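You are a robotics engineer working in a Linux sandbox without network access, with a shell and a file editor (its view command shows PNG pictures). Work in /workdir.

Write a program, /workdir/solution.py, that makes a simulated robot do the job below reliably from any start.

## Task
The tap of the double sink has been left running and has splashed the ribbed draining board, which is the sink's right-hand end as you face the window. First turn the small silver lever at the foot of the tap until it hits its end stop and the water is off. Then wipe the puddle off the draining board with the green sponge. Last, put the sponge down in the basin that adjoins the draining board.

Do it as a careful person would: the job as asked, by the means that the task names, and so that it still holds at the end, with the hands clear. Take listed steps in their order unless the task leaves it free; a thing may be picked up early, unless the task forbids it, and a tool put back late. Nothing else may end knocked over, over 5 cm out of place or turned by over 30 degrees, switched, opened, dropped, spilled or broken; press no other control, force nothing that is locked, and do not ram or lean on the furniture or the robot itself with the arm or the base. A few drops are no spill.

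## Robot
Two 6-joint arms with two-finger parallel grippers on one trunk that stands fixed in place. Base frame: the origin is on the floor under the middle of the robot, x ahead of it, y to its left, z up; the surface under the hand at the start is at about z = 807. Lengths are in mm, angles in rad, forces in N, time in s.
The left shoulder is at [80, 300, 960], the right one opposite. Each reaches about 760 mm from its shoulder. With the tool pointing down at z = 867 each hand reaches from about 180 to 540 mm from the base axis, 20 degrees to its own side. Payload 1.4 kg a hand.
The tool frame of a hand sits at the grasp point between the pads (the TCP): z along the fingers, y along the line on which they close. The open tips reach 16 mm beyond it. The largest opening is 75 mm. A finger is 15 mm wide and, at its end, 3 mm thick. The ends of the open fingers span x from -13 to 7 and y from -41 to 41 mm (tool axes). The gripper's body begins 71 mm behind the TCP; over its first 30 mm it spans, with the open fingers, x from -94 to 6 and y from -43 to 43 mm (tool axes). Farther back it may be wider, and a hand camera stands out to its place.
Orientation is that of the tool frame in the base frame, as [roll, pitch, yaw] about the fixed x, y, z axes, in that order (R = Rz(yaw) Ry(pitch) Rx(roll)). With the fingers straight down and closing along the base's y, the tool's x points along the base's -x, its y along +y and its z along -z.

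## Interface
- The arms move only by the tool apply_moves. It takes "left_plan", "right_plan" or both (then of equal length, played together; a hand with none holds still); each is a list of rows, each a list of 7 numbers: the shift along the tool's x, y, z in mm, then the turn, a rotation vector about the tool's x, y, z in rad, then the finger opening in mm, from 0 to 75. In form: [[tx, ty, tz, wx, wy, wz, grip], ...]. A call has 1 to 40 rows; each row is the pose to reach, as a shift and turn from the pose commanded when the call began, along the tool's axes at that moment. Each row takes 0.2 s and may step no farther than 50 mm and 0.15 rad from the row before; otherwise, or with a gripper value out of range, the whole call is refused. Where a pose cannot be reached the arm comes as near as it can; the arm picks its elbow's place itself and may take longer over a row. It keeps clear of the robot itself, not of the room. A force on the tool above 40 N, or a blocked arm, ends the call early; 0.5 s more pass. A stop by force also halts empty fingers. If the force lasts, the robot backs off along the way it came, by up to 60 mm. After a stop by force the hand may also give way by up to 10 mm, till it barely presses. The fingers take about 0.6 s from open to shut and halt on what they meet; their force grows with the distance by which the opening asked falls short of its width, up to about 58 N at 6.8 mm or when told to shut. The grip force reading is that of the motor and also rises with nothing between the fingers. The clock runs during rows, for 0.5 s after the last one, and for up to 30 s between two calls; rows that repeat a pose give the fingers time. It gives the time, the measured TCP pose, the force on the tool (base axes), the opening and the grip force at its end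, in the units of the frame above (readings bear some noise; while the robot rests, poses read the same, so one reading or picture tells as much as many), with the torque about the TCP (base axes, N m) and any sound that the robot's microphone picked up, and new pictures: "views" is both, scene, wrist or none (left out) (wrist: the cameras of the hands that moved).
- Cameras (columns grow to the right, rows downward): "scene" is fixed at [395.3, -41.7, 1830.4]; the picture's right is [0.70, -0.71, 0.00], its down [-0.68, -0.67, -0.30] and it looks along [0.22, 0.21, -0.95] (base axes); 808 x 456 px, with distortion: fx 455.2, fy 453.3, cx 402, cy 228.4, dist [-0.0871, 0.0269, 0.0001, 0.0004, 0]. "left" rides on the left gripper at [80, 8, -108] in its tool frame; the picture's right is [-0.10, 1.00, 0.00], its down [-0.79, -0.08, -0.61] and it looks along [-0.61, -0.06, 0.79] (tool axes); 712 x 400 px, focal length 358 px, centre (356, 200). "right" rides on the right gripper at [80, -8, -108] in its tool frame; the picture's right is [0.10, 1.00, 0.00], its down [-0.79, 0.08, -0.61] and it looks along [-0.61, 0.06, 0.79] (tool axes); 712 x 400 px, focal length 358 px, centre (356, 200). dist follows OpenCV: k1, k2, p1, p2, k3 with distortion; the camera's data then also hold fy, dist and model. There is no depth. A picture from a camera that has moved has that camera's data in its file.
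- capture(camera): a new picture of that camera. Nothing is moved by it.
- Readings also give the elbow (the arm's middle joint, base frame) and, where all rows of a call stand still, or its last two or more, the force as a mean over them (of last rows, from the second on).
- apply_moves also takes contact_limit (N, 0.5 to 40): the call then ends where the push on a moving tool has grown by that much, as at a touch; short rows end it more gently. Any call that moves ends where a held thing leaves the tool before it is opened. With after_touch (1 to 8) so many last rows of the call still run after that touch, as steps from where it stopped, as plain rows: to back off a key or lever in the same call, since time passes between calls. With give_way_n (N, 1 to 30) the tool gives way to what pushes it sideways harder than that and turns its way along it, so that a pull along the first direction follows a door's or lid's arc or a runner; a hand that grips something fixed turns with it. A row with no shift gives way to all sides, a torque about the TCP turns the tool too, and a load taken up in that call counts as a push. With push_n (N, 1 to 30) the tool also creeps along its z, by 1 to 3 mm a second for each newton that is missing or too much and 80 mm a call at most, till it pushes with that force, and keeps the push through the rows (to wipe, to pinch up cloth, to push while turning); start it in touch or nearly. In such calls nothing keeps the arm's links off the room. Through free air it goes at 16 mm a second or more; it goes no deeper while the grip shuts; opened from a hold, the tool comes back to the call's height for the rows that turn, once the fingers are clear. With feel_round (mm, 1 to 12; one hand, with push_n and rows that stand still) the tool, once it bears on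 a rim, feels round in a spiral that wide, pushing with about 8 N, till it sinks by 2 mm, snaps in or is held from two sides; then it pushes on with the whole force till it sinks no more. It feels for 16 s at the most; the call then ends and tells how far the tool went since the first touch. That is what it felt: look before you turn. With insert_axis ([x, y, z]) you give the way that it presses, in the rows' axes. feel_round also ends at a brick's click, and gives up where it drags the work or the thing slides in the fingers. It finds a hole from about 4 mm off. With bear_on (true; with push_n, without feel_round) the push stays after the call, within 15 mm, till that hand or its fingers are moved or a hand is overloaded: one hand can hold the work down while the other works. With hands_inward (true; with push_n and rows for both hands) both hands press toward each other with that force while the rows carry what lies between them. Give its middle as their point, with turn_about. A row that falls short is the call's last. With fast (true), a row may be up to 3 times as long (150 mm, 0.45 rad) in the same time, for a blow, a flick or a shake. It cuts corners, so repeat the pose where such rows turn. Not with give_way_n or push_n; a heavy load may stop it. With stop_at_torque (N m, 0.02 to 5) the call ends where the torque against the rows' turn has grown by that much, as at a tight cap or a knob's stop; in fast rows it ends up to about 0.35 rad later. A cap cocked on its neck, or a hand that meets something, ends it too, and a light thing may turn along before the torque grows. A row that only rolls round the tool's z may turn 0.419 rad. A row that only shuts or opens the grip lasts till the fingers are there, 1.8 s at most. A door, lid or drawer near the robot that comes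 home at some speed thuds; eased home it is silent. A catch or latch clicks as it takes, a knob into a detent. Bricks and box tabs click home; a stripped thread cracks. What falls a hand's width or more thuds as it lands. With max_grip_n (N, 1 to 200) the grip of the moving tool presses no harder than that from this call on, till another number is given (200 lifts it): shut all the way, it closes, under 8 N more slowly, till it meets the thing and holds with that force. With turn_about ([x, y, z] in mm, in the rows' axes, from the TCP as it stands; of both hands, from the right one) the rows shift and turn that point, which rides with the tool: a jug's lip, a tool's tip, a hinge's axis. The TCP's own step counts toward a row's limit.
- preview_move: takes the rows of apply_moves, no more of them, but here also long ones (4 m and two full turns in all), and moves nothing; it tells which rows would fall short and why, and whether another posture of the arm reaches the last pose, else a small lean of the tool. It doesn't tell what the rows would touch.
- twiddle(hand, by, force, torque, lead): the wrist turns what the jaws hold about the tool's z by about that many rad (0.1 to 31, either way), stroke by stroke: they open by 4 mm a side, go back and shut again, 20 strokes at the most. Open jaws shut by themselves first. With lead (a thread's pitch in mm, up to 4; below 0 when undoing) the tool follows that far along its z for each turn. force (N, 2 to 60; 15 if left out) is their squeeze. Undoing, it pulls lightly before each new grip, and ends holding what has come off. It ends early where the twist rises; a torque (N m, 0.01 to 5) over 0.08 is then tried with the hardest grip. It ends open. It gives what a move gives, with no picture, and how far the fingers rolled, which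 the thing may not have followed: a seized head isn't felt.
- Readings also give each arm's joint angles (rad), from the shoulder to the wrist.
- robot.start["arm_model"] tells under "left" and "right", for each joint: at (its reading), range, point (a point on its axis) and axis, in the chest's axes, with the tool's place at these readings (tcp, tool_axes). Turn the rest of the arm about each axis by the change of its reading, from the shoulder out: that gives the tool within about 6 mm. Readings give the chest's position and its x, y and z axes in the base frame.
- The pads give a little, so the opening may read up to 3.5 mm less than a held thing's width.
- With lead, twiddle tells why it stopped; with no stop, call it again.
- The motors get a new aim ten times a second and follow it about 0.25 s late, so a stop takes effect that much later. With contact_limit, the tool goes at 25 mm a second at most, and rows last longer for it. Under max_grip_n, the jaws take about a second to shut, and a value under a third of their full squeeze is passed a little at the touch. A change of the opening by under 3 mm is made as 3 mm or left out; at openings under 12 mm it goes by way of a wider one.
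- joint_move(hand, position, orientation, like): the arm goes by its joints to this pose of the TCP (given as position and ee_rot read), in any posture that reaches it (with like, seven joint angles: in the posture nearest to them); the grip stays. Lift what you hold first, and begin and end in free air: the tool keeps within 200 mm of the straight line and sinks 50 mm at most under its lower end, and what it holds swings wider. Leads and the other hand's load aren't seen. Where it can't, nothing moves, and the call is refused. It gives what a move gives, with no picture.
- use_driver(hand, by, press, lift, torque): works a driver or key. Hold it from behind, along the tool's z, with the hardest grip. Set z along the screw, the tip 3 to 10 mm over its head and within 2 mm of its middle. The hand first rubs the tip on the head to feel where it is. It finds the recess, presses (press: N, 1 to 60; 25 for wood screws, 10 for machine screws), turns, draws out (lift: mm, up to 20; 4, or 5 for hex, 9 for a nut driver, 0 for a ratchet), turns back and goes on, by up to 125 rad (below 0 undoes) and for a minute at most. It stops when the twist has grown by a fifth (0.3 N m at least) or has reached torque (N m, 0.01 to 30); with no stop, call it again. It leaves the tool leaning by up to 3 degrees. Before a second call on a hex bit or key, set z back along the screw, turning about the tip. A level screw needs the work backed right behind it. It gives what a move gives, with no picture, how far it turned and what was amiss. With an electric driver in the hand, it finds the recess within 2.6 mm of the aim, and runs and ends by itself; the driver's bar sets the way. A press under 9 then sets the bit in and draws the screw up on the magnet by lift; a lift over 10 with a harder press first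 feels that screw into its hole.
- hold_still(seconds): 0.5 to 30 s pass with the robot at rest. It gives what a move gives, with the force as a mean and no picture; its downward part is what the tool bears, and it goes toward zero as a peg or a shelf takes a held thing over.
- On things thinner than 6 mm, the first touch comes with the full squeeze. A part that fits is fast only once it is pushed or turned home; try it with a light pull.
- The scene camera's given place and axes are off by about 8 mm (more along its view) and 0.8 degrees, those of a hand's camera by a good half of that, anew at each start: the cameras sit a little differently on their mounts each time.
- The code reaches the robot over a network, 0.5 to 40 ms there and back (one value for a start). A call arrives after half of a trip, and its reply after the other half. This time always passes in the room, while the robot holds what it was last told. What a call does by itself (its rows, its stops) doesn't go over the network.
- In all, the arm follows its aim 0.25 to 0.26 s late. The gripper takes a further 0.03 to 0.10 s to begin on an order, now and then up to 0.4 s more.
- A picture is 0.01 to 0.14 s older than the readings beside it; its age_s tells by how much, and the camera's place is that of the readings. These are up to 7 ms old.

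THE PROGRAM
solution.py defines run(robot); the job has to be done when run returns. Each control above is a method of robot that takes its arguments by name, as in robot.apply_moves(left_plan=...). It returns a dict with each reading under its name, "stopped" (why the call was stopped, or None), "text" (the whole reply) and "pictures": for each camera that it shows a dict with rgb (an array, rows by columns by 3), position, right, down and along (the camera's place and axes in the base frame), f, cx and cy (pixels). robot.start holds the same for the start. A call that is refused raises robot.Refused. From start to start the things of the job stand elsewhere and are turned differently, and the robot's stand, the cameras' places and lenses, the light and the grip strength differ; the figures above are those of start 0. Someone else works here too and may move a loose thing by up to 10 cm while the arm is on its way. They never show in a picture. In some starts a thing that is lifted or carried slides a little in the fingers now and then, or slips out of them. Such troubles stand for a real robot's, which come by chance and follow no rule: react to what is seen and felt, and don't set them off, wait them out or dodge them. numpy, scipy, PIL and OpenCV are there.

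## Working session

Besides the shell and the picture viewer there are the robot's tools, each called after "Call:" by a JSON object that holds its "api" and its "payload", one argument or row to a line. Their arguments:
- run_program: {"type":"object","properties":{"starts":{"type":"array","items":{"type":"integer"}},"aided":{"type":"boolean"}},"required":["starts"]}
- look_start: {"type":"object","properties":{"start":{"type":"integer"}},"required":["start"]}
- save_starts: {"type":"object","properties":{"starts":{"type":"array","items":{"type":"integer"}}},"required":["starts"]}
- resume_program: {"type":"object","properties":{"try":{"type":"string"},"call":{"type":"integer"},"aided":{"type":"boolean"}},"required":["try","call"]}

Start 0 reads:
clock: 0.0
left_position: [397.1, 302.3, 884.8]
left_ee_rot: [-3.138, 0.004, -3.138]
left_contact_force: [-0.3, -0.2, -0.9]
left_torque: [-0.02, -0.02, -0.02]
left_opening: 74.9
left_grip_force: 0.0
left_joint angles: [-0.007, 0.464, 0.0, 1.632, 1.042, 1.567, -0.005]
left_elbow: [198.0, 301.2, 1196.0]
right_position: [394.8, -302.7, 884.5]
right_ee_rot: [-3.136, -0.009, -3.141]
right_contact_force: [-0.6, -0.1, -0.3]
right_torque: [-0.03, -0.03, 0.01]
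right_opening: 74.9
right_grip_force: 0.0
right_joint angles: [-0.005, 0.466, 0.0, 1.632, 1.052, 1.576, -0.003]
right_elbow: [199.1, -301.0, 1196.0]
chest position: [0.1, 0.1, 960.0]
chest axes: [[1.0, 0.0, 0.0], [0.0, 1.0, 0.0], [0.0, 0.0, 1.0]]
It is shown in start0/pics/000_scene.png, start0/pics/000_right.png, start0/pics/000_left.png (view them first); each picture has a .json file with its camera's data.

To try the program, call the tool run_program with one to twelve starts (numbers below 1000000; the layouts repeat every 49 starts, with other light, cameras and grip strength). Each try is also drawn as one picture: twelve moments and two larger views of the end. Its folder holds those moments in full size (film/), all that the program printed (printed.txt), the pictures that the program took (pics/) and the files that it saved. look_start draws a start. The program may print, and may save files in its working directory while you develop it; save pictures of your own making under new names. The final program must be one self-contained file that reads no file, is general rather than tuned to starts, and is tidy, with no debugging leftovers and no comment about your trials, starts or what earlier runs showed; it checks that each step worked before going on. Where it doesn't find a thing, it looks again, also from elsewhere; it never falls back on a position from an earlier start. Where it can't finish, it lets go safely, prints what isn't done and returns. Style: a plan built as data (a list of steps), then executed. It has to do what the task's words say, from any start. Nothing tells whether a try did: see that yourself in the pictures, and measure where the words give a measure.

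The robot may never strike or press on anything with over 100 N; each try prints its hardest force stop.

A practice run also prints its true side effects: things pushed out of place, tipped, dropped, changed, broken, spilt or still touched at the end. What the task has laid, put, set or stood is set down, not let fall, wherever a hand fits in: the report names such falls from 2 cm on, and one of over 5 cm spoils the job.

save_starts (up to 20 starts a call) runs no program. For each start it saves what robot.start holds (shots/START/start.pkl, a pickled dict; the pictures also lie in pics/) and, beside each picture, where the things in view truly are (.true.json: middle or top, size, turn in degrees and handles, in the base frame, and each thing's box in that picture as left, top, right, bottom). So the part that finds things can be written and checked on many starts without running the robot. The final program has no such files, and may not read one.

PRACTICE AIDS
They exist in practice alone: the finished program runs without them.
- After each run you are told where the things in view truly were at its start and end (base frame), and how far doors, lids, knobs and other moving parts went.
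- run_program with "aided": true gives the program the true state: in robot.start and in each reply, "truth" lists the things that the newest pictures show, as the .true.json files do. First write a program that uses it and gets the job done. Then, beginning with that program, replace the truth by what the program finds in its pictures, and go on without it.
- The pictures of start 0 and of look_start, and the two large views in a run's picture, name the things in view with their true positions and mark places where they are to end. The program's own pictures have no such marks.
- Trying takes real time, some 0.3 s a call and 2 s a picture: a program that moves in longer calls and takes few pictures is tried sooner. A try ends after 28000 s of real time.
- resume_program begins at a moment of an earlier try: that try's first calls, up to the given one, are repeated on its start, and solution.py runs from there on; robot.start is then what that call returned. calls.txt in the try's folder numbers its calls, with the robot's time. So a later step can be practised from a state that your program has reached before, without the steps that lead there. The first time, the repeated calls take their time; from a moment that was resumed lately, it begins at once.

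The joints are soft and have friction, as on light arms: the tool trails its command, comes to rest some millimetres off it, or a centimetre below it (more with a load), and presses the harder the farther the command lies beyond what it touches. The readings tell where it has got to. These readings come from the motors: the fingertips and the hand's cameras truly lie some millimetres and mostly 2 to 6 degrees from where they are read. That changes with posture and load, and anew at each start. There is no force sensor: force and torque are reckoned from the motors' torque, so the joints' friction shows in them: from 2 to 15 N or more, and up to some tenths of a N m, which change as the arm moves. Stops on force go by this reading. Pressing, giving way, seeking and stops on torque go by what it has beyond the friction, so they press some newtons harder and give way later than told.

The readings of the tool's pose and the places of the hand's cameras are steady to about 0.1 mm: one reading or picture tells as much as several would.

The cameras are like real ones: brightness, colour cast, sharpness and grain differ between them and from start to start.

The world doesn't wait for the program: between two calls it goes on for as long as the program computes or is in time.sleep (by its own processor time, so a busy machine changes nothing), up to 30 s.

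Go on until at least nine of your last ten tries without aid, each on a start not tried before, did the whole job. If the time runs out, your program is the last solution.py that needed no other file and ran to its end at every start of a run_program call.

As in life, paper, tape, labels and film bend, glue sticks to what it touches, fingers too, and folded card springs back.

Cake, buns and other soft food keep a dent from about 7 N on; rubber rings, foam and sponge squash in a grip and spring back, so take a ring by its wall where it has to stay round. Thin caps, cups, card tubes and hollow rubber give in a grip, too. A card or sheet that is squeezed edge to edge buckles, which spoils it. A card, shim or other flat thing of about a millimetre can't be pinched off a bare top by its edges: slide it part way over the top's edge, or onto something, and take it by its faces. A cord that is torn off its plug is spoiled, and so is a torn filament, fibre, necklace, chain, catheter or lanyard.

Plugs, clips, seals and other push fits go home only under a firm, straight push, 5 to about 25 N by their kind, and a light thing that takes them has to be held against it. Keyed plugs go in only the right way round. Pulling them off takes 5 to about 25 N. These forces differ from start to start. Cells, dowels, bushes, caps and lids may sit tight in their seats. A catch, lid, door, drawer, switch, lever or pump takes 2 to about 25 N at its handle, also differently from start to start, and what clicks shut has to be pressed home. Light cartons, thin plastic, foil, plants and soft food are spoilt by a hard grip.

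```bash
cd /workdir; ls -laR . | head -50; cat start0/pics/*.json; nproc; python3 -V
```

```text
.:
total 16
drwxr-xr-x  4 agent agent 4096 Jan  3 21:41 .
drwxr-xr-x 22 root  root  4096 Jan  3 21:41 ..
drwxr-xr-x  2 agent agent 4096 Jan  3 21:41 pics
drwxr-xr-x  3 agent agent 4096 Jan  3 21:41 start0

./pics:
total 8
drwxr-xr-x 2 agent agent 4096 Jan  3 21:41 .
drwxr-xr-x 4 agent agent 4096 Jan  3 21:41 ..

./start0:
total 12
drwxr-xr-x 3 agent agent 4096 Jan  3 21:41 .
drwxr-xr-x 4 agent agent 4096 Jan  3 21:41 ..
drwxr-xr-x 2 agent agent 4096 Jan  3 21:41 pics

./start0/pics:
total 1220
drwxr-xr-x 2 agent agent   4096 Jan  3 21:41 .
drwxr-xr-x 3 agent agent   4096 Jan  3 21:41 ..
-rw-r--r-- 1 agent agent    197 Jan  1  1970 000_left.json
-rw-r--r-- 1 agent agent 381035 Jan  1  1970 000_left.png
-rw-r--r-- 1 agent agent    196 Jan  1  1970 000_right.json
-rw-r--r-- 1 agent agent 339078 Jan  1  1970 000_right.png
-rw-r--r-- 1 agent agent    274 Jan  1  1970 000_scene.json
-rw-r--r-- 1 agent agent 502487 Jan  1  1970 000_scene.png
{"position": [317.2, 309.4, 992.6], "right": [0.0954, 0.9954, -0.0016], "down": [0.7843, -0.0742, 0.6158], "along": [0.6129, -0.0601, -0.7878], "f": 358.5, "cx": 356.0, "cy": 200.0, "age_s": 0.103}{"position": [316.3, -310.1, 994.1], "right": [-0.0965, 0.9953, -0.0044], "down": [0.7916, 0.0795, 0.6059], "along": [0.6034, 0.055, -0.7955], "f": 358.5, "cx": 356.0, "cy": 200.0, "age_s": 0.096}{"position": [395.3, -41.7, 1830.4], "right": [0.7013, -0.7128, 0.0], "down": [-0.6789, -0.6679, -0.3049], "along": [0.2173, 0.2138, -0.9524], "f": 455.2, "cx": 402.0, "cy": 228.4, "fy": 453.3, "dist": [-0.0871, 0.0269, 0.0001, 0.0004, 0], "model": "radial", "age_s": 0.092}2
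Python 3.13.15
```

View /workdir/start0/pics/000_scene.png

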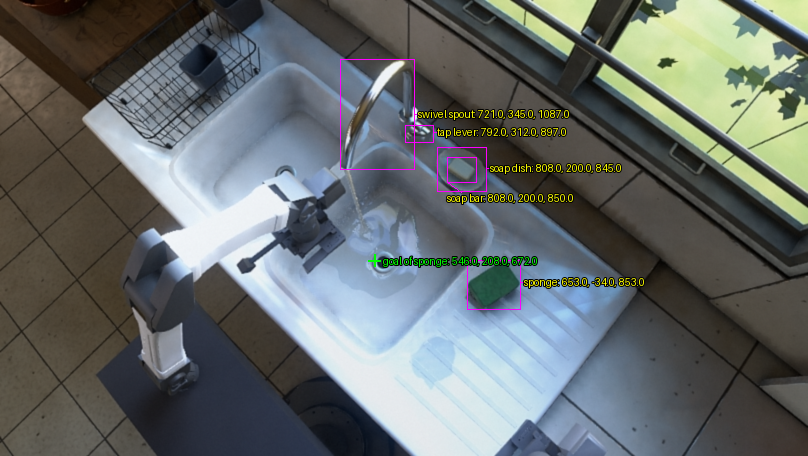

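View /workdir/start0/pics/000_right.png

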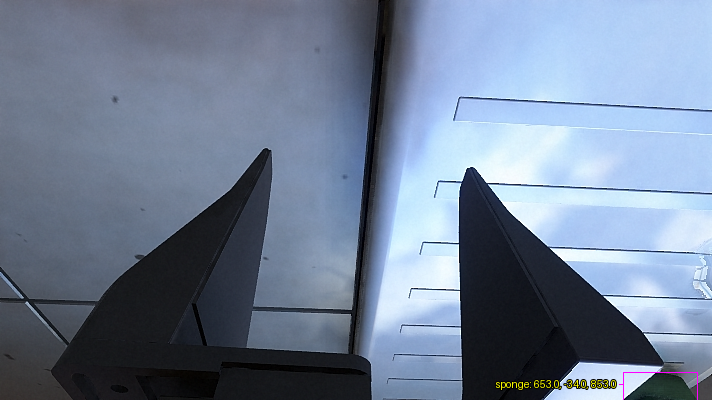

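View /workdir/start0/pics/000_left.png

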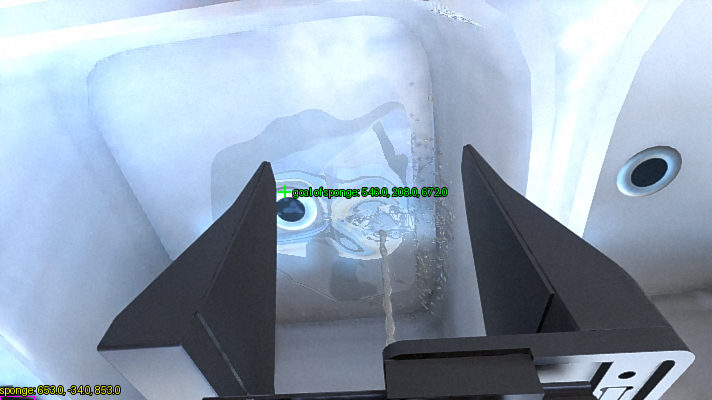

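Call:
{"api": "save_starts", "payload": {
  "starts": [0,1,2,3,4,5,6,7,8,9,10,11,12,13,14,15,16,17,18,19]
}}

```text
shots/0: start.pkl, pics/000_scene.true.json, pics/000_right.true.json, pics/000_left.true.json
shots/1: start.pkl, pics/000_scene.true.json, pics/000_right.true.json, pics/000_left.true.json
shots/2: start.pkl, pics/000_scene.true.json, pics/000_right.true.json, pics/000_left.true.json
shots/3: start.pkl, pics/000_scene.true.json, pics/000_right.true.json, pics/000_left.true.json
shots/4: start.pkl, pics/000_scene.true.json, pics/000_right.true.json, pics/000_left.true.json
shots/5: start.pkl, pics/000_scene.true.json, pics/000_right.true.json, pics/000_left.true.json
shots/6: start.pkl, pics/000_scene.true.json, pics/000_right.true.json, pics/000_left.true.json
shots/7: start.pkl, pics/000_scene.true.json, pics/000_right.true.json, pics/000_left.true.json
shots/8: start.pkl, pics/000_scene.true.json, pics/000_right.true.json, pics/000_left.true.json
shots/9: start.pkl, pics/000_scene.true.json, pics/000_right.true.json, pics/000_left.true.json
shots/10: start.pkl, pics/000_scene.true.json, pics/000_right.true.json, pics/000_left.true.json
shots/11: start.pkl, pics/000_scene.true.json, pics/000_right.true.json, pics/000_left.true.json
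shots/12: start.pkl, pics/000_scene.true.json, pics/000_right.true.json, pics/000_left.true.json
shots/13: start.pkl, pics/000_scene.true.json, pics/000_right.true.json, pics/000_left.true.json
shots/14: start.pkl, pics/000_scene.true.json, pics/000_right.true.json, pics/000_left.true.json
shots/15: start.pkl, pics/000_scene.true.json, pics/000_right.true.json, pics/000_left.true.json
shots/16: start.pkl, pics/000_scene.true.json, pics/000_right.true.json, pics/000_left.true.json
shots/17: start.pkl, pics/000_scene.true.json, pics/000_right.true.json, pics/000_left.true.json
shots/18: start.pkl, pics/000_scene.true.json, pics/000_right.true.json, pics/000_left.true.json
shots/19: start.pkl, pics/000_scene.true.json, pics/000_right.true.json, pics/000_left.true.json
```

Call:
{"api": "look_start", "payload": {
  "start": 1
}}

```text
clock: 0.0
left_position: [306.8, 300.0, 884.3]
left_ee_rot: [3.135, 0.005, 3.131]
left_contact_force: [-0.1, -1.3, 0.0]
left_torque: [0.0, 0.0, 0.02]
left_opening: 75.0
left_grip_force: 0.0
left_joint angles: [0.005, 0.138, 0.0, 2.066, 0.932, 1.578, -0.005]
left_elbow: [116.1, 300.0, 1221.9]
right_position: [396.5, -300.9, 884.2]
right_ee_rot: [3.134, -0.002, 3.141]
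right_contact_force: [-0.4, -0.6, 0.0]
right_torque: [0.02, 0.0, -0.01]
right_opening: 75.0
right_grip_force: 0.1
right_joint angles: [-0.005, 0.468, 0.0, 1.63, 1.045, 1.564, -0.005]
right_elbow: [199.0, -301.1, 1195.9]
chest position: [0.0, 0.2, 959.9]
chest axes: [[1.0, 0.0, 0.0], [0.0, 1.0, 0.0], [0.0, 0.0, 1.0]]
pictures: runs/002_start1/pics/000_scene.png, runs/002_start1/pics/000_right.png, runs/002_start1/pics/000_left.png
```

Call:
{"api": "save_starts", "payload": {
  "starts": [20,21,22,23,24,25,26,27,28,29,30,31,32,33,34,35,36,37,38,39]
}}

```text
shots/20: start.pkl, pics/000_scene.true.json, pics/000_right.true.json, pics/000_left.true.json
shots/21: start.pkl, pics/000_scene.true.json, pics/000_right.true.json, pics/000_left.true.json
shots/22: start.pkl, pics/000_scene.true.json, pics/000_right.true.json, pics/000_left.true.json
shots/23: start.pkl, pics/000_scene.true.json, pics/000_right.true.json, pics/000_left.true.json
shots/24: start.pkl, pics/000_scene.true.json, pics/000_right.true.json, pics/000_left.true.json
shots/25: start.pkl, pics/000_scene.true.json, pics/000_right.true.json, pics/000_left.true.json
shots/26: start.pkl, pics/000_scene.true.json, pics/000_right.true.json, pics/000_left.true.json
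shots/27: start.pkl, pics/000_scene.true.json, pics/000_right.true.json, pics/000_left.true.json
shots/28: start.pkl, pics/000_scene.true.json, pics/000_right.true.json, pics/000_left.true.json
shots/29: start.pkl, pics/000_scene.true.json, pics/000_right.true.json, pics/000_left.true.json
shots/30: start.pkl, pics/000_scene.true.json, pics/000_right.true.json, pics/000_left.true.json
shots/31: start.pkl, pics/000_scene.true.json, pics/000_right.true.json, pics/000_left.true.json
shots/32: start.pkl, pics/000_scene.true.json, pics/000_right.true.json, pics/000_left.true.json
shots/33: start.pkl, pics/000_scene.true.json, pics/000_right.true.json, pics/000_left.true.json
shots/34: start.pkl, pics/000_scene.true.json, pics/000_right.true.json, pics/000_left.true.json
shots/35: start.pkl, pics/000_scene.true.json, pics/000_right.true.json, pics/000_left.true.json
shots/36: start.pkl, pics/000_scene.true.json, pics/000_right.true.json, pics/000_left.true.json
shots/37: start.pkl, pics/000_scene.true.json, pics/000_right.true.json, pics/000_left.true.json
shots/38: start.pkl, pics/000_scene.true.json, pics/000_right.true.json, pics/000_left.true.json
shots/39: start.pkl, pics/000_scene.true.json, pics/000_right.true.json, pics/000_left.true.json
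```

```bash
cd /workdir; ls shots/0 shots/0/pics; for i in 0 1 2; do cat shots/$i/pics/000_scene.true.json; echo; done; python3 -c "
import pickle
d=pickle.load(open('shots/0/start.pkl','rb'))
for k,v in d.items():
    if k=='pictures':
        for c,p in v.items(): print(c,{a:(b if a!='rgb' else b.shape) for a,b in p.items()})
    else: print(k,':',v)
"
```

```text
shots/0:
pics
start.pkl

shots/0/pics:
000_left.json
000_left.png
000_left.true.json
000_right.json
000_right.png
000_right.true.json
000_scene.json
000_scene.png
000_scene.true.json
{"time_s": 0.0, "things": [{"name": "tap lever", "centre": [792.0, 312.0, 897.0], "handles": [[756.0, 310.0, 939.0]], "moves": "turns", "axis": [-0.03, 1.0, 0.0], "pivot": [804.0, 315.0, 882.0], "now": 50.0, "shut_open": [0.0, 50.0], "box": [405, 125, 433, 142]}, {"name": "sponge", "centre": [653.0, -34.0, 853.0], "corners": [[690.0, -74.0, 866.0], [704.0, -16.0, 840.0], [617.0, 6.0, 840.0], [603.0, -52.0, 854.0]], "top_z": 869.0, "box": [467, 260, 520, 309]}, {"name": "right sink", "top": [546.0, 208.0, 672.0], "size": [350.0, 295.0], "yaw": -178.0}, {"name": "swivel spout", "centre": [721.0, 345.0, 1087.0], "handles": [[694.0, 338.0, 1152.0]], "moves": "turns", "axis": [0.0, 0.0, 1.0], "pivot": [803.0, 365.0, 917.0], "now": 0.0, "shut_open": [-50.0, 30.0], "box": [340, 59, 414, 169]}, {"name": "soap bar", "centre": [808.0, 200.0, 850.0], "size": [40.0, 60.0, 18.0], "yaw": -173.0, "tilt": 0, "foot_top_z": [841.0, 859.0], "box": [447, 157, 476, 182]}, {"name": "soap dish", "centre": [808.0, 200.0, 845.0], "size": [100.0, 122.0, 16.0], "yaw": -178.0, "tilt": 0, "foot_top_z": [837.0, 853.0], "box": [437, 147, 486, 191]}]}
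{"time_s": 0.0, "things": [{"name": "tap lever", "centre": [735.0, 290.0, 893.0], "handles": [[700.0, 285.0, 936.0]], "moves": "turns", "axis": [-0.12, 0.99, 0.0], "pivot": [747.0, 294.0, 879.0], "now": 50.0, "shut_open": [0.0, 50.0], "box": [459, 371, 488, 419]}, {"name": "sponge", "centre": [592.0, -49.0, 850.0], "corners": [[626.0, -91.0, 837.0], [643.0, -33.0, 837.0], [557.0, -7.0, 851.0], [540.0, -65.0, 837.0]], "top_z": 865.0, "box": [309, 222, 366, 279]}, {"name": "right sink", "top": [499.0, 166.0, 669.0], "size": [350.0, 295.0], "yaw": -173.0}, {"name": "swivel spout", "centre": [662.0, 316.0, 1084.0], "handles": [[635.0, 308.0, 1149.0]], "moves": "turns", "axis": [0.0, 0.0, 1.0], "pivot": [741.0, 343.0, 914.0], "now": 0.0, "shut_open": [-50.0, 30.0], "box": [493, 258, 554, 438]}]}
{"time_s": 0.0, "things": [{"name": "tap lever", "centre": [838.0, 176.0, 896.0], "handles": [[802.0, 179.0, 938.0]], "moves": "turns", "axis": [0.1, 0.99, 0.0], "pivot": [850.0, 177.0, 881.0], "now": 50.0, "shut_open": [0.0, 50.0], "box": [413, 151, 442, 169]}, {"name": "sponge", "centre": [672.0, -167.0, 852.0], "corners": [[702.0, -213.0, 853.0], [725.0, -157.0, 839.0], [643.0, -122.0, 839.0], [619.0, -178.0, 839.0]], "top_z": 868.0, "box": [476, 285, 533, 334]}, {"name": "right sink", "top": [580.0, 107.0, 671.0], "size": [350.0, 295.0], "yaw": 174.0}, {"name": "swivel spout", "centre": [772.0, 218.0, 1086.0], "handles": [[743.0, 215.0, 1151.0]], "moves": "turns", "axis": [0.0, 0.0, 1.0], "pivot": [855.0, 227.0, 916.0], "now": 0.0, "shut_open": [-50.0, 30.0], "box": [345, 70, 428, 163]}]}
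stopped : None
text : clock: 0.0
left_position: [397.1, 302.3, 884.8]
left_ee_rot: [-3.138, 0.004, -3.138]
left_contact_force: [-0.3, -0.2, -0.9]
left_torque: [-0.02, -0.02, -0.02]
left_opening: 74.9
left_grip_force: 0.0
left_joint angles: [-0.007, 0.464, 0.0, 1.632, 1.042, 1.567, -0.005]
left_elbow: [198.0, 301.2, 1196.0]
right_position: [394.8, -302.7, 884.5]
right_ee_rot: [-3.136, -0.009, -3.141]
right_contact_force: [-0.6, -0.1, -0.3]
right_torque: [-0.03, -0.03, 0.01]
right_opening: 74.9
right_grip_force: 0.0
right_joint angles: [-0.005, 0.466, 0.0, 1.632, 1.052, 1.576, -0.003]
right_elbow: [199.1, -301.0, 1196.0]
chest position: [0.1, 0.1, 960.0]
chest axes: [[1.0, 0.0, 0.0], [0.0, 1.0, 0.0], [0.0, 0.0, 1.0]]
clock : 0.0
left_position : [397.1, 302.3, 884.8]
left_ee_rot : [-3.138, 0.004, -3.138]
left_contact_force : [-0.3, -0.2, -0.9]
left_torque : [-0.02, -0.02, -0.02]
left_opening : 74.9
left_grip_force : 0.0
left_joint angles : [-0.007, 0.464, 0.0, 1.632, 1.042, 1.567, -0.005]
left_elbow : [198.0, 301.2, 1196.0]
right_position : [394.8, -302.7, 884.5]
right_ee_rot : [-3.136, -0.009, -3.141]
right_contact_force : [-0.6, -0.1, -0.3]
right_torque : [-0.03, -0.03, 0.01]
right_opening : 74.9
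right_grip_force : 0.0
right_joint angles : [-0.005, 0.466, 0.0, 1.632, 1.052, 1.576, -0.003]
right_elbow : [199.1, -301.0, 1196.0]
chest position : [0.1, 0.1, 960.0]
chest axes : [[1.0, 0.0, 0.0], [0.0, 1.0, 0.0], [0.0, 0.0, 1.0]]
scene {'position': array([ 395.3,  -41.7, 1830.4]), 'right': array([ 0.7013, -0.7128,  0.    ]), 'down': array([-0.6789, -0.6679, -0.3049]), 'along': array([ 0.2173,  0.2138, -0.9524]), 'f': 455.2, 'cx': 402.0, 'cy': 228.4, 'fy': 453.3, 'dist': array([-0.0871,  0.0269,  0.0001,  0.0004,  0.    ]), 'model': 'radial', 'age_s': 0.092, 'rgb': (456, 808, 3)}
right {'position': array([ 316.3, -310.1,  994.1]), 'right': array([-0.0965,  0.9953, -0.0044]), 'down': array([0.7916, 0.0795, 0.6059]), 'along': array([ 0.6034,  0.055 , -0.7955]), 'f': 358.5, 'cx': 356.0, 'cy': 200.0, 'age_s': 0.096, 'rgb': (400, 712, 3)}
left {'position': array([317.2, 309.4, 992.6]), 'right': array([ 0.0954,  0.9954, -0.0016]), 'down': array([ 0.7843, -0.0742,  0.6158]), 'along': array([ 0.6129, -0.0601, -0.7878]), 'f': 358.5, 'cx': 356.0, 'cy': 200.0, 'age_s': 0.103, 'rgb': (400, 712, 3)}
arm_model : {'left': {'at': [-0.00768, 0.46408, 0.0, 1.63153, 1.04179, 1.568, -0.00506], 'range': [[-2.58309, 3.01942], [-1.53589, 2.05949], [0.0, 0.0], [0.03491, 3.05433], [-1.53589, 1.53589], [0.03491, 3.10669], [-2.05949, 2.05949]], 'point': [[60.0, 300.0, -40.9], [80.0, 300.1, 0.0], [80.0, 300.1, 0.0], [198.2, 301.0, 236.1], [440.2, 302.9, 165.3], [480.0, 303.3, 91.4], [440.7, 302.9, 56.0]], 'axis': [[0.0, 0.0, -1.0], [-0.0078, 1.0, 0.0], [0.0, 0.0, 0.0], [-0.0078, 1.0, 0.0], [-0.0078, 1.0, 0.0], [1.0, 0.0078, 0.0042], [-0.0042, 0.0027, 1.0]], 'slides': [False, False, False, False, False, False, False], 'tcp': [397.2, 302.4, -75.2], 'tool_axes': [[-1.0, -0.0027, -0.0042], [-0.0027, 1.0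, -0.0027], [0.0042, -0.0027, -1.0]]}, 'right': {'at': [-0.00471, 0.46688, 0.0, 1.63118, 1.05156, 1.57673, -0.00419], 'range': [[-2.58309, 3.01942], [-1.53589, 2.05949], [0.0, 0.0], [0.03491, 3.05433], [-1.53589, 1.53589], [0.03491, 3.10669], [-2.05949, 2.05949]], 'point': [[60.0, -300.0, -40.9], [80.0, -300.1, 0.0], [80.0, -300.1, 0.0], [198.8, -300.6, 235.8], [440.7, -301.8, 164.3], [479.6, -302.0, 90.0], [439.8, -302.0, 55.0]], 'axis': [[0.0, 0.0, 1.0], [0.0048, 1.0, 0.0], [0.0, 0.0, 0.0], [0.0048, 1.0, 0.0], [0.0048, 1.0, 0.0], [-1.0, 0.0048, 0.0081], [-0.0081, -0.0059, -1.0]], 'slides': [False, False, False, False, False, False, False], 'tcp': [394.8, -302.8, -75.6], 'tool_axes': [[-1.0, 0.0005, 0.0081], [0.0005, 1.0, -0.0059], [-0.0081, -0.0059, -1.0]]}}
```

View /workdir/runs/002_start1/pics/000_scene.png

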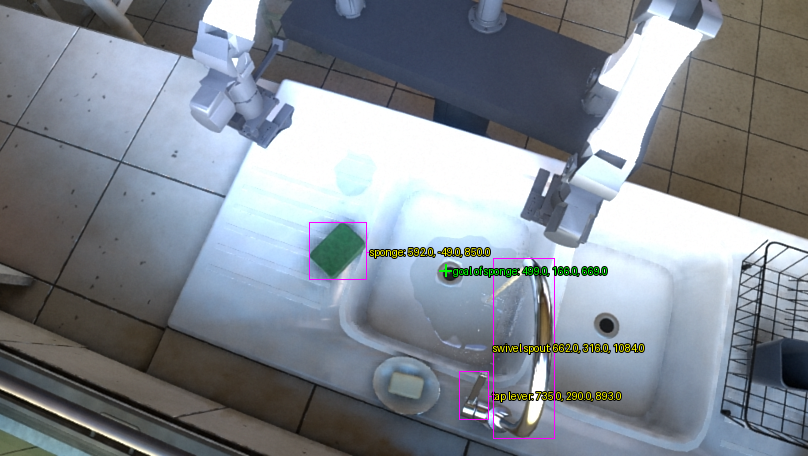

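Call:
{"api": "save_starts", "payload": {
  "starts": [40,41,42,43,44,45,46,47,48,49,50,51,52,53,54,55,56,57,58,59]
}}

```text
shots/40: start.pkl, pics/000_scene.true.json, pics/000_right.true.json, pics/000_left.true.json
shots/41: start.pkl, pics/000_scene.true.json, pics/000_right.true.json, pics/000_left.true.json
shots/42: start.pkl, pics/000_scene.true.json, pics/000_right.true.json, pics/000_left.true.json
shots/43: start.pkl, pics/000_scene.true.json, pics/000_right.true.json, pics/000_left.true.json
shots/44: start.pkl, pics/000_scene.true.json, pics/000_right.true.json, pics/000_left.true.json
shots/45: start.pkl, pics/000_scene.true.json, pics/000_right.true.json, pics/000_left.true.json
shots/46: start.pkl, pics/000_scene.true.json, pics/000_right.true.json, pics/000_left.true.json
shots/47: start.pkl, pics/000_scene.true.json, pics/000_right.true.json, pics/000_left.true.json
shots/48: start.pkl, pics/000_scene.true.json, pics/000_right.true.json, pics/000_left.true.json
shots/49: start.pkl, pics/000_scene.true.json, pics/000_right.true.json, pics/000_left.true.json
shots/50: start.pkl, pics/000_scene.true.json, pics/000_right.true.json, pics/000_left.true.json
shots/51: start.pkl, pics/000_scene.true.json, pics/000_right.true.json, pics/000_left.true.json
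shots/52: start.pkl, pics/000_scene.true.json, pics/000_right.true.json, pics/000_left.true.json
shots/53: start.pkl, pics/000_scene.true.json, pics/000_right.true.json, pics/000_left.true.json
shots/54: start.pkl, pics/000_scene.true.json, pics/000_right.true.json, pics/000_left.true.json
shots/55: start.pkl, pics/000_scene.true.json, pics/000_right.true.json, pics/000_left.true.json
shots/56: start.pkl, pics/000_scene.true.json, pics/000_right.true.json, pics/000_left.true.json
shots/57: start.pkl, pics/000_scene.true.json, pics/000_right.true.json, pics/000_left.true.json
shots/58: start.pkl, pics/000_scene.true.json, pics/000_right.true.json, pics/000_left.true.json
shots/59: start.pkl, pics/000_scene.true.json, pics/000_right.true.json, pics/000_left.true.json
```

```bash
cd /workdir; mkdir -p dev v; cat > dev/lib.py <<'E'
import pickle,json,numpy as np,cv2
def load(i): return pickle.load(open(f'/workdir/shots/{i}/start.pkl','rb'))
def truth(i):
    o={}
    for c in('left','right','scene'):
        for t in json.load(open(f'/workdir/shots/{i}/pics/000_{c}.true.json'))['things']: o[t['name']]=t
    return o
def save(n,im): cv2.imwrite(f'/workdir/v/{n}.png',im[...,::-1] if im.ndim==3 else im)
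def grid(ims,n):
    ims=list(ims)
    while len(ims)%n: ims.append(np.zeros_like(ims[0]))
    return np.vstack([np.hstack(ims[i:i+n]) for i in range(0,len(ims),n)])
def lab(im,t):
    im=np.ascontiguousarray(im); cv2.putText(im,str(t),(5,20),0,0.6,(255,0,0),2); return im
E
cd dev; python3 -c "
from lib import *
for i in range(60):
    try: d=load(i)
    except Exception: continue
    t=truth(i); p=d['pictures']['scene']
    L=t.get('tap lever',{}); s=t.get('right sink',{});sp=t.get('sponge',{})
    print(i,p['position'],p['f'],p['rgb'].shape[:2],'piv',L.get('pivot'),L.get('now'),'sink',s.get('top'),s.get('yaw'),'sp',sp.get('centre'),t.get('swivel spout',{}).get('now'),d['left_position'][0],d['right_position'][0],[k for k in t if k not in('tap lever','sponge','right sink','swivel spout','soap bar','soap dish')])
for k in range(2): save(f'sc{k}',grid([lab(cv2.resize(load(i)['pictures']['scene']['rgb'],(606,342),interpolation=cv2.INTER_AREA),i) for i in range(2+k*12,14+k*12)],3))
"
```

```text
0 [ 395.3  -41.7 1830.4] 455.2 (456, 808) piv [804.0, 315.0, 882.0] 50.0 sink [546.0, 208.0, 672.0] -178.0 sp [653.0, -34.0, 853.0] 0.0 397.1 394.8 []
1 [ 748.4  170.8 1758.7] 475.0 (456, 808) piv [747.0, 294.0, 879.0] 50.0 sink [499.0, 166.0, 669.0] -173.0 sp [592.0, -49.0, 850.0] 0.0 306.8 396.5 []
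2 [ 273.9 -236.9 1738.5] 467.1 (456, 808) piv [850.0, 177.0, 881.0] 50.0 sink [580.0, 107.0, 671.0] 174.0 sp [672.0, -167.0, 852.0] 0.0 398.6 397.4 []
3 [ 763.9 -565.7 1597.5] 563.6 (456, 808) piv [846.0, 385.0, 895.0] 50.0 sink [578.0, 304.0, 685.0] 176.0 sp [491.0, -71.0, 866.0] 0.0 397.4 398.0 []
4 [ 239.9 -116.  1778.5] 400.3 (456, 808) piv [805.0, 309.0, 888.0] 50.0 sink [553.0, 188.0, 678.0] -175.0 sp [650.0, -61.0, 860.0] 0.0 396.9 396.4 []
5 [ 365.3  -60.8 1823.9] 358.4 (456, 808) piv [826.0, 297.0, 878.0] 50.0 sink [560.0, 213.0, 668.0] 177.0 sp [536.0, -207.0, 849.0] 0.0 393.7 397.8 []
6 [ 673.6   79.1 1770.7] 364.5 (456, 808) piv [785.0, 183.0, 881.0] 50.0 sink [518.0, 102.0, 671.0] 176.0 sp [551.0, -281.0, 852.0] 0.0 397.6 396.6 ['cutlery pot']
7 [ 891.  -556.9 1537. ] 563.6 (456, 808) piv [828.0, 338.0, 892.0] 50.0 sink [570.0, 230.0, 682.0] -178.0 sp [634.0, -91.0, 863.0] 0.0 397.3 397.1 []
8 [ 337.8    6.6 1813.1] 441.1 (456, 808) piv [849.0, 258.0, 877.0] 50.0 sink [579.0, 183.0, 667.0] 175.0 sp [600.0, -242.0, 848.0] 0.0 399.7 393.8 []
9 [ 810.   149.5 1779.6] 440.8 (456, 808) piv [823.0, 303.0, 889.0] 50.0 sink [573.0, 177.0, 679.0] -174.0 sp [642.0, -146.0, 860.0] 0.0 396.7 397.3 []
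10 [ 338.1   44.5 1811.5] 413.5 (456, 808) piv [772.0, 295.0, 875.0] 50.0 sink [515.0, 184.0, 665.0] -177.0 sp [619.0, -84.0, 847.0] 0.0 305.3 397.3 []
11 [ 720.1  771.5 1535. ] 513.6 (456, 808) piv [839.0, 409.0, 886.0] 50.0 sink [578.0, 308.0, 676.0] -179.0 sp [747.0, 28.0, 857.0] 0.0 397.2 398.9 []
12 [ 307.3  -18.  1802.3] 426.5 (456, 808) piv [813.0, 299.0, 884.0] 50.0 sink [559.0, 182.0, 674.0] -176.0 sp [662.0, -68.0, 855.0] 0.0 398.3 397.0 []
13 [ 354.3  -31.5 1832.2] 401.4 (456, 808) piv [816.0, 278.0, 885.0] 50.0 sink [547.0, 201.0, 675.0] 176.0 sp [553.0, -140.0, 856.0] 0.0 397.3 393.9 []
14 [ 292.9   61.9 1747.7] 444.1 (456, 808) piv [814.0, 150.0, 879.0] 50.0 sink [547.0, 69.0, 669.0] 176.0 sp [630.0, -211.0, 850.0] 0.0 399.8 398.0 ['cutlery pot']
15 [ 251.3 -163.8 1748.5] 395.4 (456, 808) piv [830.0, 222.0, 888.0] 50.0 sink [570.0, 121.0, 678.0] -179.0 sp [646.0, -183.0, 859.0] 0.0 397.9 398.0 []
16 [ 321.7   -3.8 1828.5] 426.2 (456, 808) piv [805.0, 368.0, 884.0] 50.0 sink [552.0, 247.0, 674.0] -175.0 sp [594.0, -78.0, 856.0] 0.0 397.4 395.9 []
17 [ 502.6 -271.  1785.7] 478.7 (456, 808) piv [799.0, 337.0, 886.0] 50.0 sink [549.0, 212.0, 676.0] -174.0 sp [690.0, -109.0, 858.0] 0.0 396.9 397.7 []
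18 [ 328.6 -210.7 1776.6] 467.4 (456, 808) piv [810.0, 300.0, 880.0] 50.0 sink [555.0, 188.0, 670.0] -177.0 sp [710.0, -162.0, 851.0] 0.0 397.9 397.7 []
19 [ 453.4  175.2 1835.7] 464.7 (456, 808) piv [840.0, 326.0, 889.0] 50.0 sink [580.0, 223.0, 679.0] -179.0 sp [702.0, -67.0, 860.0] 0.0 397.9 397.4 []
20 [ 522.7 -291.  1813.1] 534.3 (456, 808) piv [847.0, 360.0, 893.0] 50.0 sink [578.0, 284.0, 683.0] 175.0 sp [597.0, -37.0, 864.0] 0.0 398.3 397.3 []
21 [ 411.1 -178.9 1801.9] 525.5 (456, 808) piv [811.0, 285.0, 880.0] 50.0 sink [551.0, 182.0, 670.0] -179.0 sp [707.0, -33.0, 851.0] 0.0 398.8 393.5 []
22 [ 629.7 -173.1 1794. ] 563.6 (456, 808) piv [760.0, 314.0, 877.0] 50.0 sink [508.0, 192.0, 667.0] -175.0 sp [672.0, -51.0, 848.0] 0.0 302.3 399.2 []
23 [ 502.8 -304.7 1789.8] 512.6 (456, 808) piv [861.0, 226.0, 894.0] 50.0 sink [591.0, 151.0, 684.0] 175.0 sp [640.0, -146.0, 866.0] 0.0 395.9 398.2 []
24 [ 417.1  -81.6 1808.5] 404.3 (456, 808) piv [822.0, 239.0, 889.0] 50.0 sink [562.0, 136.0, 679.0] -179.0 sp [623.0, -180.0, 860.0] 0.0 395.8 397.6 []
25 [ 783.  -228.  1757.9] 497.3 (456, 808) piv [824.0, 211.0, 891.0] 50.0 sink [559.0, 122.0, 681.0] 178.0 sp [589.0, -289.0, 862.0] 0.0 397.3 397.7 []
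26 [ 765.   106.6 1775. ] 496.3 (456, 808) piv [831.0, 266.0, 880.0] 50.0 sink [578.0, 148.0, 670.0] -176.0 sp [748.0, -67.0, 852.0] 0.0 397.6 396.8 []
27 [ 505.1 -343.8 1767. ] 460.1 (456, 808) piv [835.0, 249.0, 892.0] 50.0 sink [571.0, 156.0, 682.0] 179.0 sp [672.0, -206.0, 863.0] 0.0 397.8 396.6 []
28 [ 406.4 -194.5 1830.8] 407.5 (456, 808) piv [810.0, 286.0, 894.0] 50.0 sink [539.0, 218.0, 684.0] 174.0 sp [486.0, -152.0, 865.0] 0.0 398.3 397.8 []
29 [ 546.3  220.4 1785.4] 491.2 (456, 808) piv [836.0, 251.0, 884.0] 50.0 sink [580.0, 139.0, 674.0] -177.0 sp [587.0, -250.0, 855.0] 0.0 397.2 398.0 []
30 [ 307.   -54.9 1763.3] 390.9 (456, 808) piv [811.0, 186.0, 893.0] 50.0 sink [551.0, 83.0, 683.0] -179.0 sp [701.0, -203.0, 864.0] 0.0 398.2 397.6 ['cutlery pot']
31 [ 400.4 -183.  1792.2] 421.2 (456, 808) piv [845.0, 308.0, 879.0] 50.0 sink [588.0, 198.0, 669.0] -177.0 sp [629.0, -107.0, 850.0] 0.0 396.6 396.5 []
32 [ 199.5  -24.2 1781.8] 427.6 (456, 808) piv [789.0, 266.0, 882.0] 50.0 sink [527.0, 168.0, 672.0] -180.0 sp [583.0, -247.0, 853.0] 0.0 396.3 398.0 []
33 [ 476.2  114.6 1807.4] 476.6 (456, 808) piv [821.0, 261.0, 882.0] 50.0 sink [566.0, 147.0, 672.0] -176.0 sp [635.0, -245.0, 853.0] 0.0 394.0 399.6 []
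34 [ 353.6 -230.7 1788.9] 479.5 (456, 808) piv [819.0, 393.0, 884.0] 50.0 sink [568.0, 269.0, 674.0] -174.0 sp [739.0, -80.0, 855.0] 0.0 396.3 397.3 []
35 [ 450.3 -130.1 1822.4] 356.1 (456, 808) piv [842.0, 355.0, 888.0] 50.0 sink [591.0, 233.0, 678.0] -174.0 sp [552.0, -151.0, 859.0] 0.0 396.8 396.9 []
36 [ 318.4 -101.7 1807.6] 337.0 (456, 808) piv [847.0, 281.0, 882.0] 50.0 sink [581.0, 196.0, 672.0] 177.0 sp [531.0, -215.0, 853.0] 0.0 397.6 398.0 []
37 [ 272.8 -109.2 1779. ] 419.5 (456, 808) piv [792.0, 291.0, 877.0] 50.0 sink [539.0, 172.0, 667.0] -175.0 sp [709.0, -141.0, 848.0] 0.0 397.5 396.3 []
38 [ 379.7 -226.3 1801.1] 388.8 (456, 808) piv [815.0, 292.0, 888.0] 50.0 sink [553.0, 195.0, 678.0] 180.0 sp [504.0, -170.0, 860.0] 0.0 397.0 397.5 []
39 [ 353.2  -88.9 1827.4] 313.6 (456, 808) piv [842.0, 285.0, 890.0] 50.0 sink [574.0, 203.0, 680.0] 177.0 sp [473.0, -170.0, 862.0] 0.0 395.4 396.9 []
40 [ 341.1 -110.2 1812.3] 436.4 (456, 808) piv [807.0, 280.0, 890.0] 50.0 sink [548.0, 174.0, 680.0] -178.0 sp [653.0, -150.0, 861.0] 0.0 397.2 396.4 []
41 [ 694.2  349.3 1770.9] 401.2 (456, 808) piv [840.0, 289.0, 884.0] 50.0 sink [570.0, 216.0, 674.0] 175.0 sp [642.0, -182.0, 855.0] 0.0 395.9 397.9 []
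42 [ 530.5 -155.2 1812.5] 446.1 (456, 808) piv [814.0, 286.0, 894.0] 50.0 sink [562.0, 164.0, 684.0] -175.0 sp [647.0, -188.0, 866.0] 0.0 395.8 397.3 []
43 [ 332.2   15.3 1808.3] 432.3 (456, 808) piv [834.0, 262.0, 883.0] 50.0 sink [570.0, 170.0, 673.0] 179.0 sp [581.0, -185.0, 854.0] 0.0 397.2 393.4 []
44 [ 554.9 -519.2 1654.9] 563.6 (456, 808) piv [814.0, 508.0, 888.0] 50.0 sink [566.0, 380.0, 678.0] -173.0 sp [732.0, 162.0, 859.0] None 397.3 398.2 ['curtain ring']
45 [ 182.8  -62.3 1753.7] 413.5 (456, 808) piv [791.0, 260.0, 876.0] 50.0 sink [533.0, 153.0, 666.0] -178.0 sp [635.0, -62.0, 847.0] 0.0 397.9 398.0 []
46 [ 225.1 -136.6 1738.2] 392.0 (456, 808) piv [842.0, 187.0, 884.0] 50.0 sink [576.0, 103.0, 674.0] 177.0 sp [561.0, -236.0, 855.0] 0.0 399.2 397.5 []
47 [ 506.9  334.2 1701. ] 563.6 (456, 808) piv [803.0, 164.0, 885.0] 50.0 sink [544.0, 60.0, 675.0] -178.0 sp [556.0, -181.0, 856.0] 0.0 396.9 397.6 []
48 [ 797.2 -180.5 1775.3] 548.3 (456, 808) piv [851.0, 298.0, 892.0] 50.0 sink [603.0, 169.0, 682.0] -173.0 sp [637.0, -223.0, 863.0] 0.0 396.1 397.9 ['curtain ring']
49 [ 190.3 -107.3 1773.4] 429.2 (456, 808) piv [804.0, 315.0, 884.0] 50.0 sink [546.0, 208.0, 674.0] -178.0 sp [653.0, -34.0, 855.0] 0.0 397.3 395.4 []
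50 [ 733.2 -294.2 1756.6] 563.6 (456, 808) piv [847.0, 306.0, 888.0] 50.0 sink [598.0, 178.0, 678.0] -173.0 sp [691.0, -37.0, 860.0] 0.0 397.0 396.4 ['curtain ring']
51 [ 349.2   33.9 1813.9] 423.0 (456, 808) piv [805.0, 232.0, 876.0] 50.0 sink [535.0, 162.0, 666.0] 174.0 sp [628.0, -113.0, 847.0] 0.0 398.4 397.4 []
52 [ 814.6 -126.5 1739.6] 563.6 (456, 808) piv [833.0, 185.0, 877.0] 50.0 sink [566.0, 104.0, 667.0] 176.0 sp [478.0, -270.0, 848.0] 0.0 397.0 398.3 []
53 [ 319.1   79.  1802.2] 446.8 (456, 808) piv [805.0, 309.0, 880.0] 50.0 sink [553.0, 188.0, 670.0] -175.0 sp [650.0, -61.0, 852.0] 0.0 396.6 396.6 []
54 [ 804.8 -407.7 1686.3] 518.6 (456, 808) piv [826.0, 297.0, 894.0] 50.0 sink [560.0, 213.0, 684.0] 177.0 sp [536.0, -207.0, 865.0] 0.0 393.7 397.7 []
55 [ 689.5  203.1 1742.8] 383.2 (456, 808) piv [785.0, 183.0, 879.0] 50.0 sink [518.0, 102.0, 669.0] 176.0 sp [551.0, -281.0, 851.0] 0.0 397.4 396.7 []
56 [ 348.9   32.  1834.4] 432.8 (456, 808) piv [828.0, 338.0, 892.0] 50.0 sink [570.0, 230.0, 682.0] -178.0 sp [634.0, -91.0, 863.0] 0.0 397.9 397.3 []
57 [ 238.8  -83.1 1790.4] 419.6 (456, 808) piv [849.0, 258.0, 886.0] 50.0 sink [579.0, 183.0, 676.0] 175.0 sp [600.0, -242.0, 857.0] 0.0 399.5 393.8 []
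58 [ 318.2 -180.4 1772.6] 360.6 (456, 808) piv [823.0, 303.0, 884.0] 50.0 sink [573.0, 177.0, 674.0] -174.0 sp [642.0, -146.0, 855.0] 0.0 396.7 397.2 []
59 [ 292.1   97.  1806.8] 427.5 (456, 808) piv [772.0, 295.0, 881.0] 50.0 sink [515.0, 184.0, 671.0] -177.0 sp [619.0, -84.0, 852.0] 0.0 305.7 397.3 []
```

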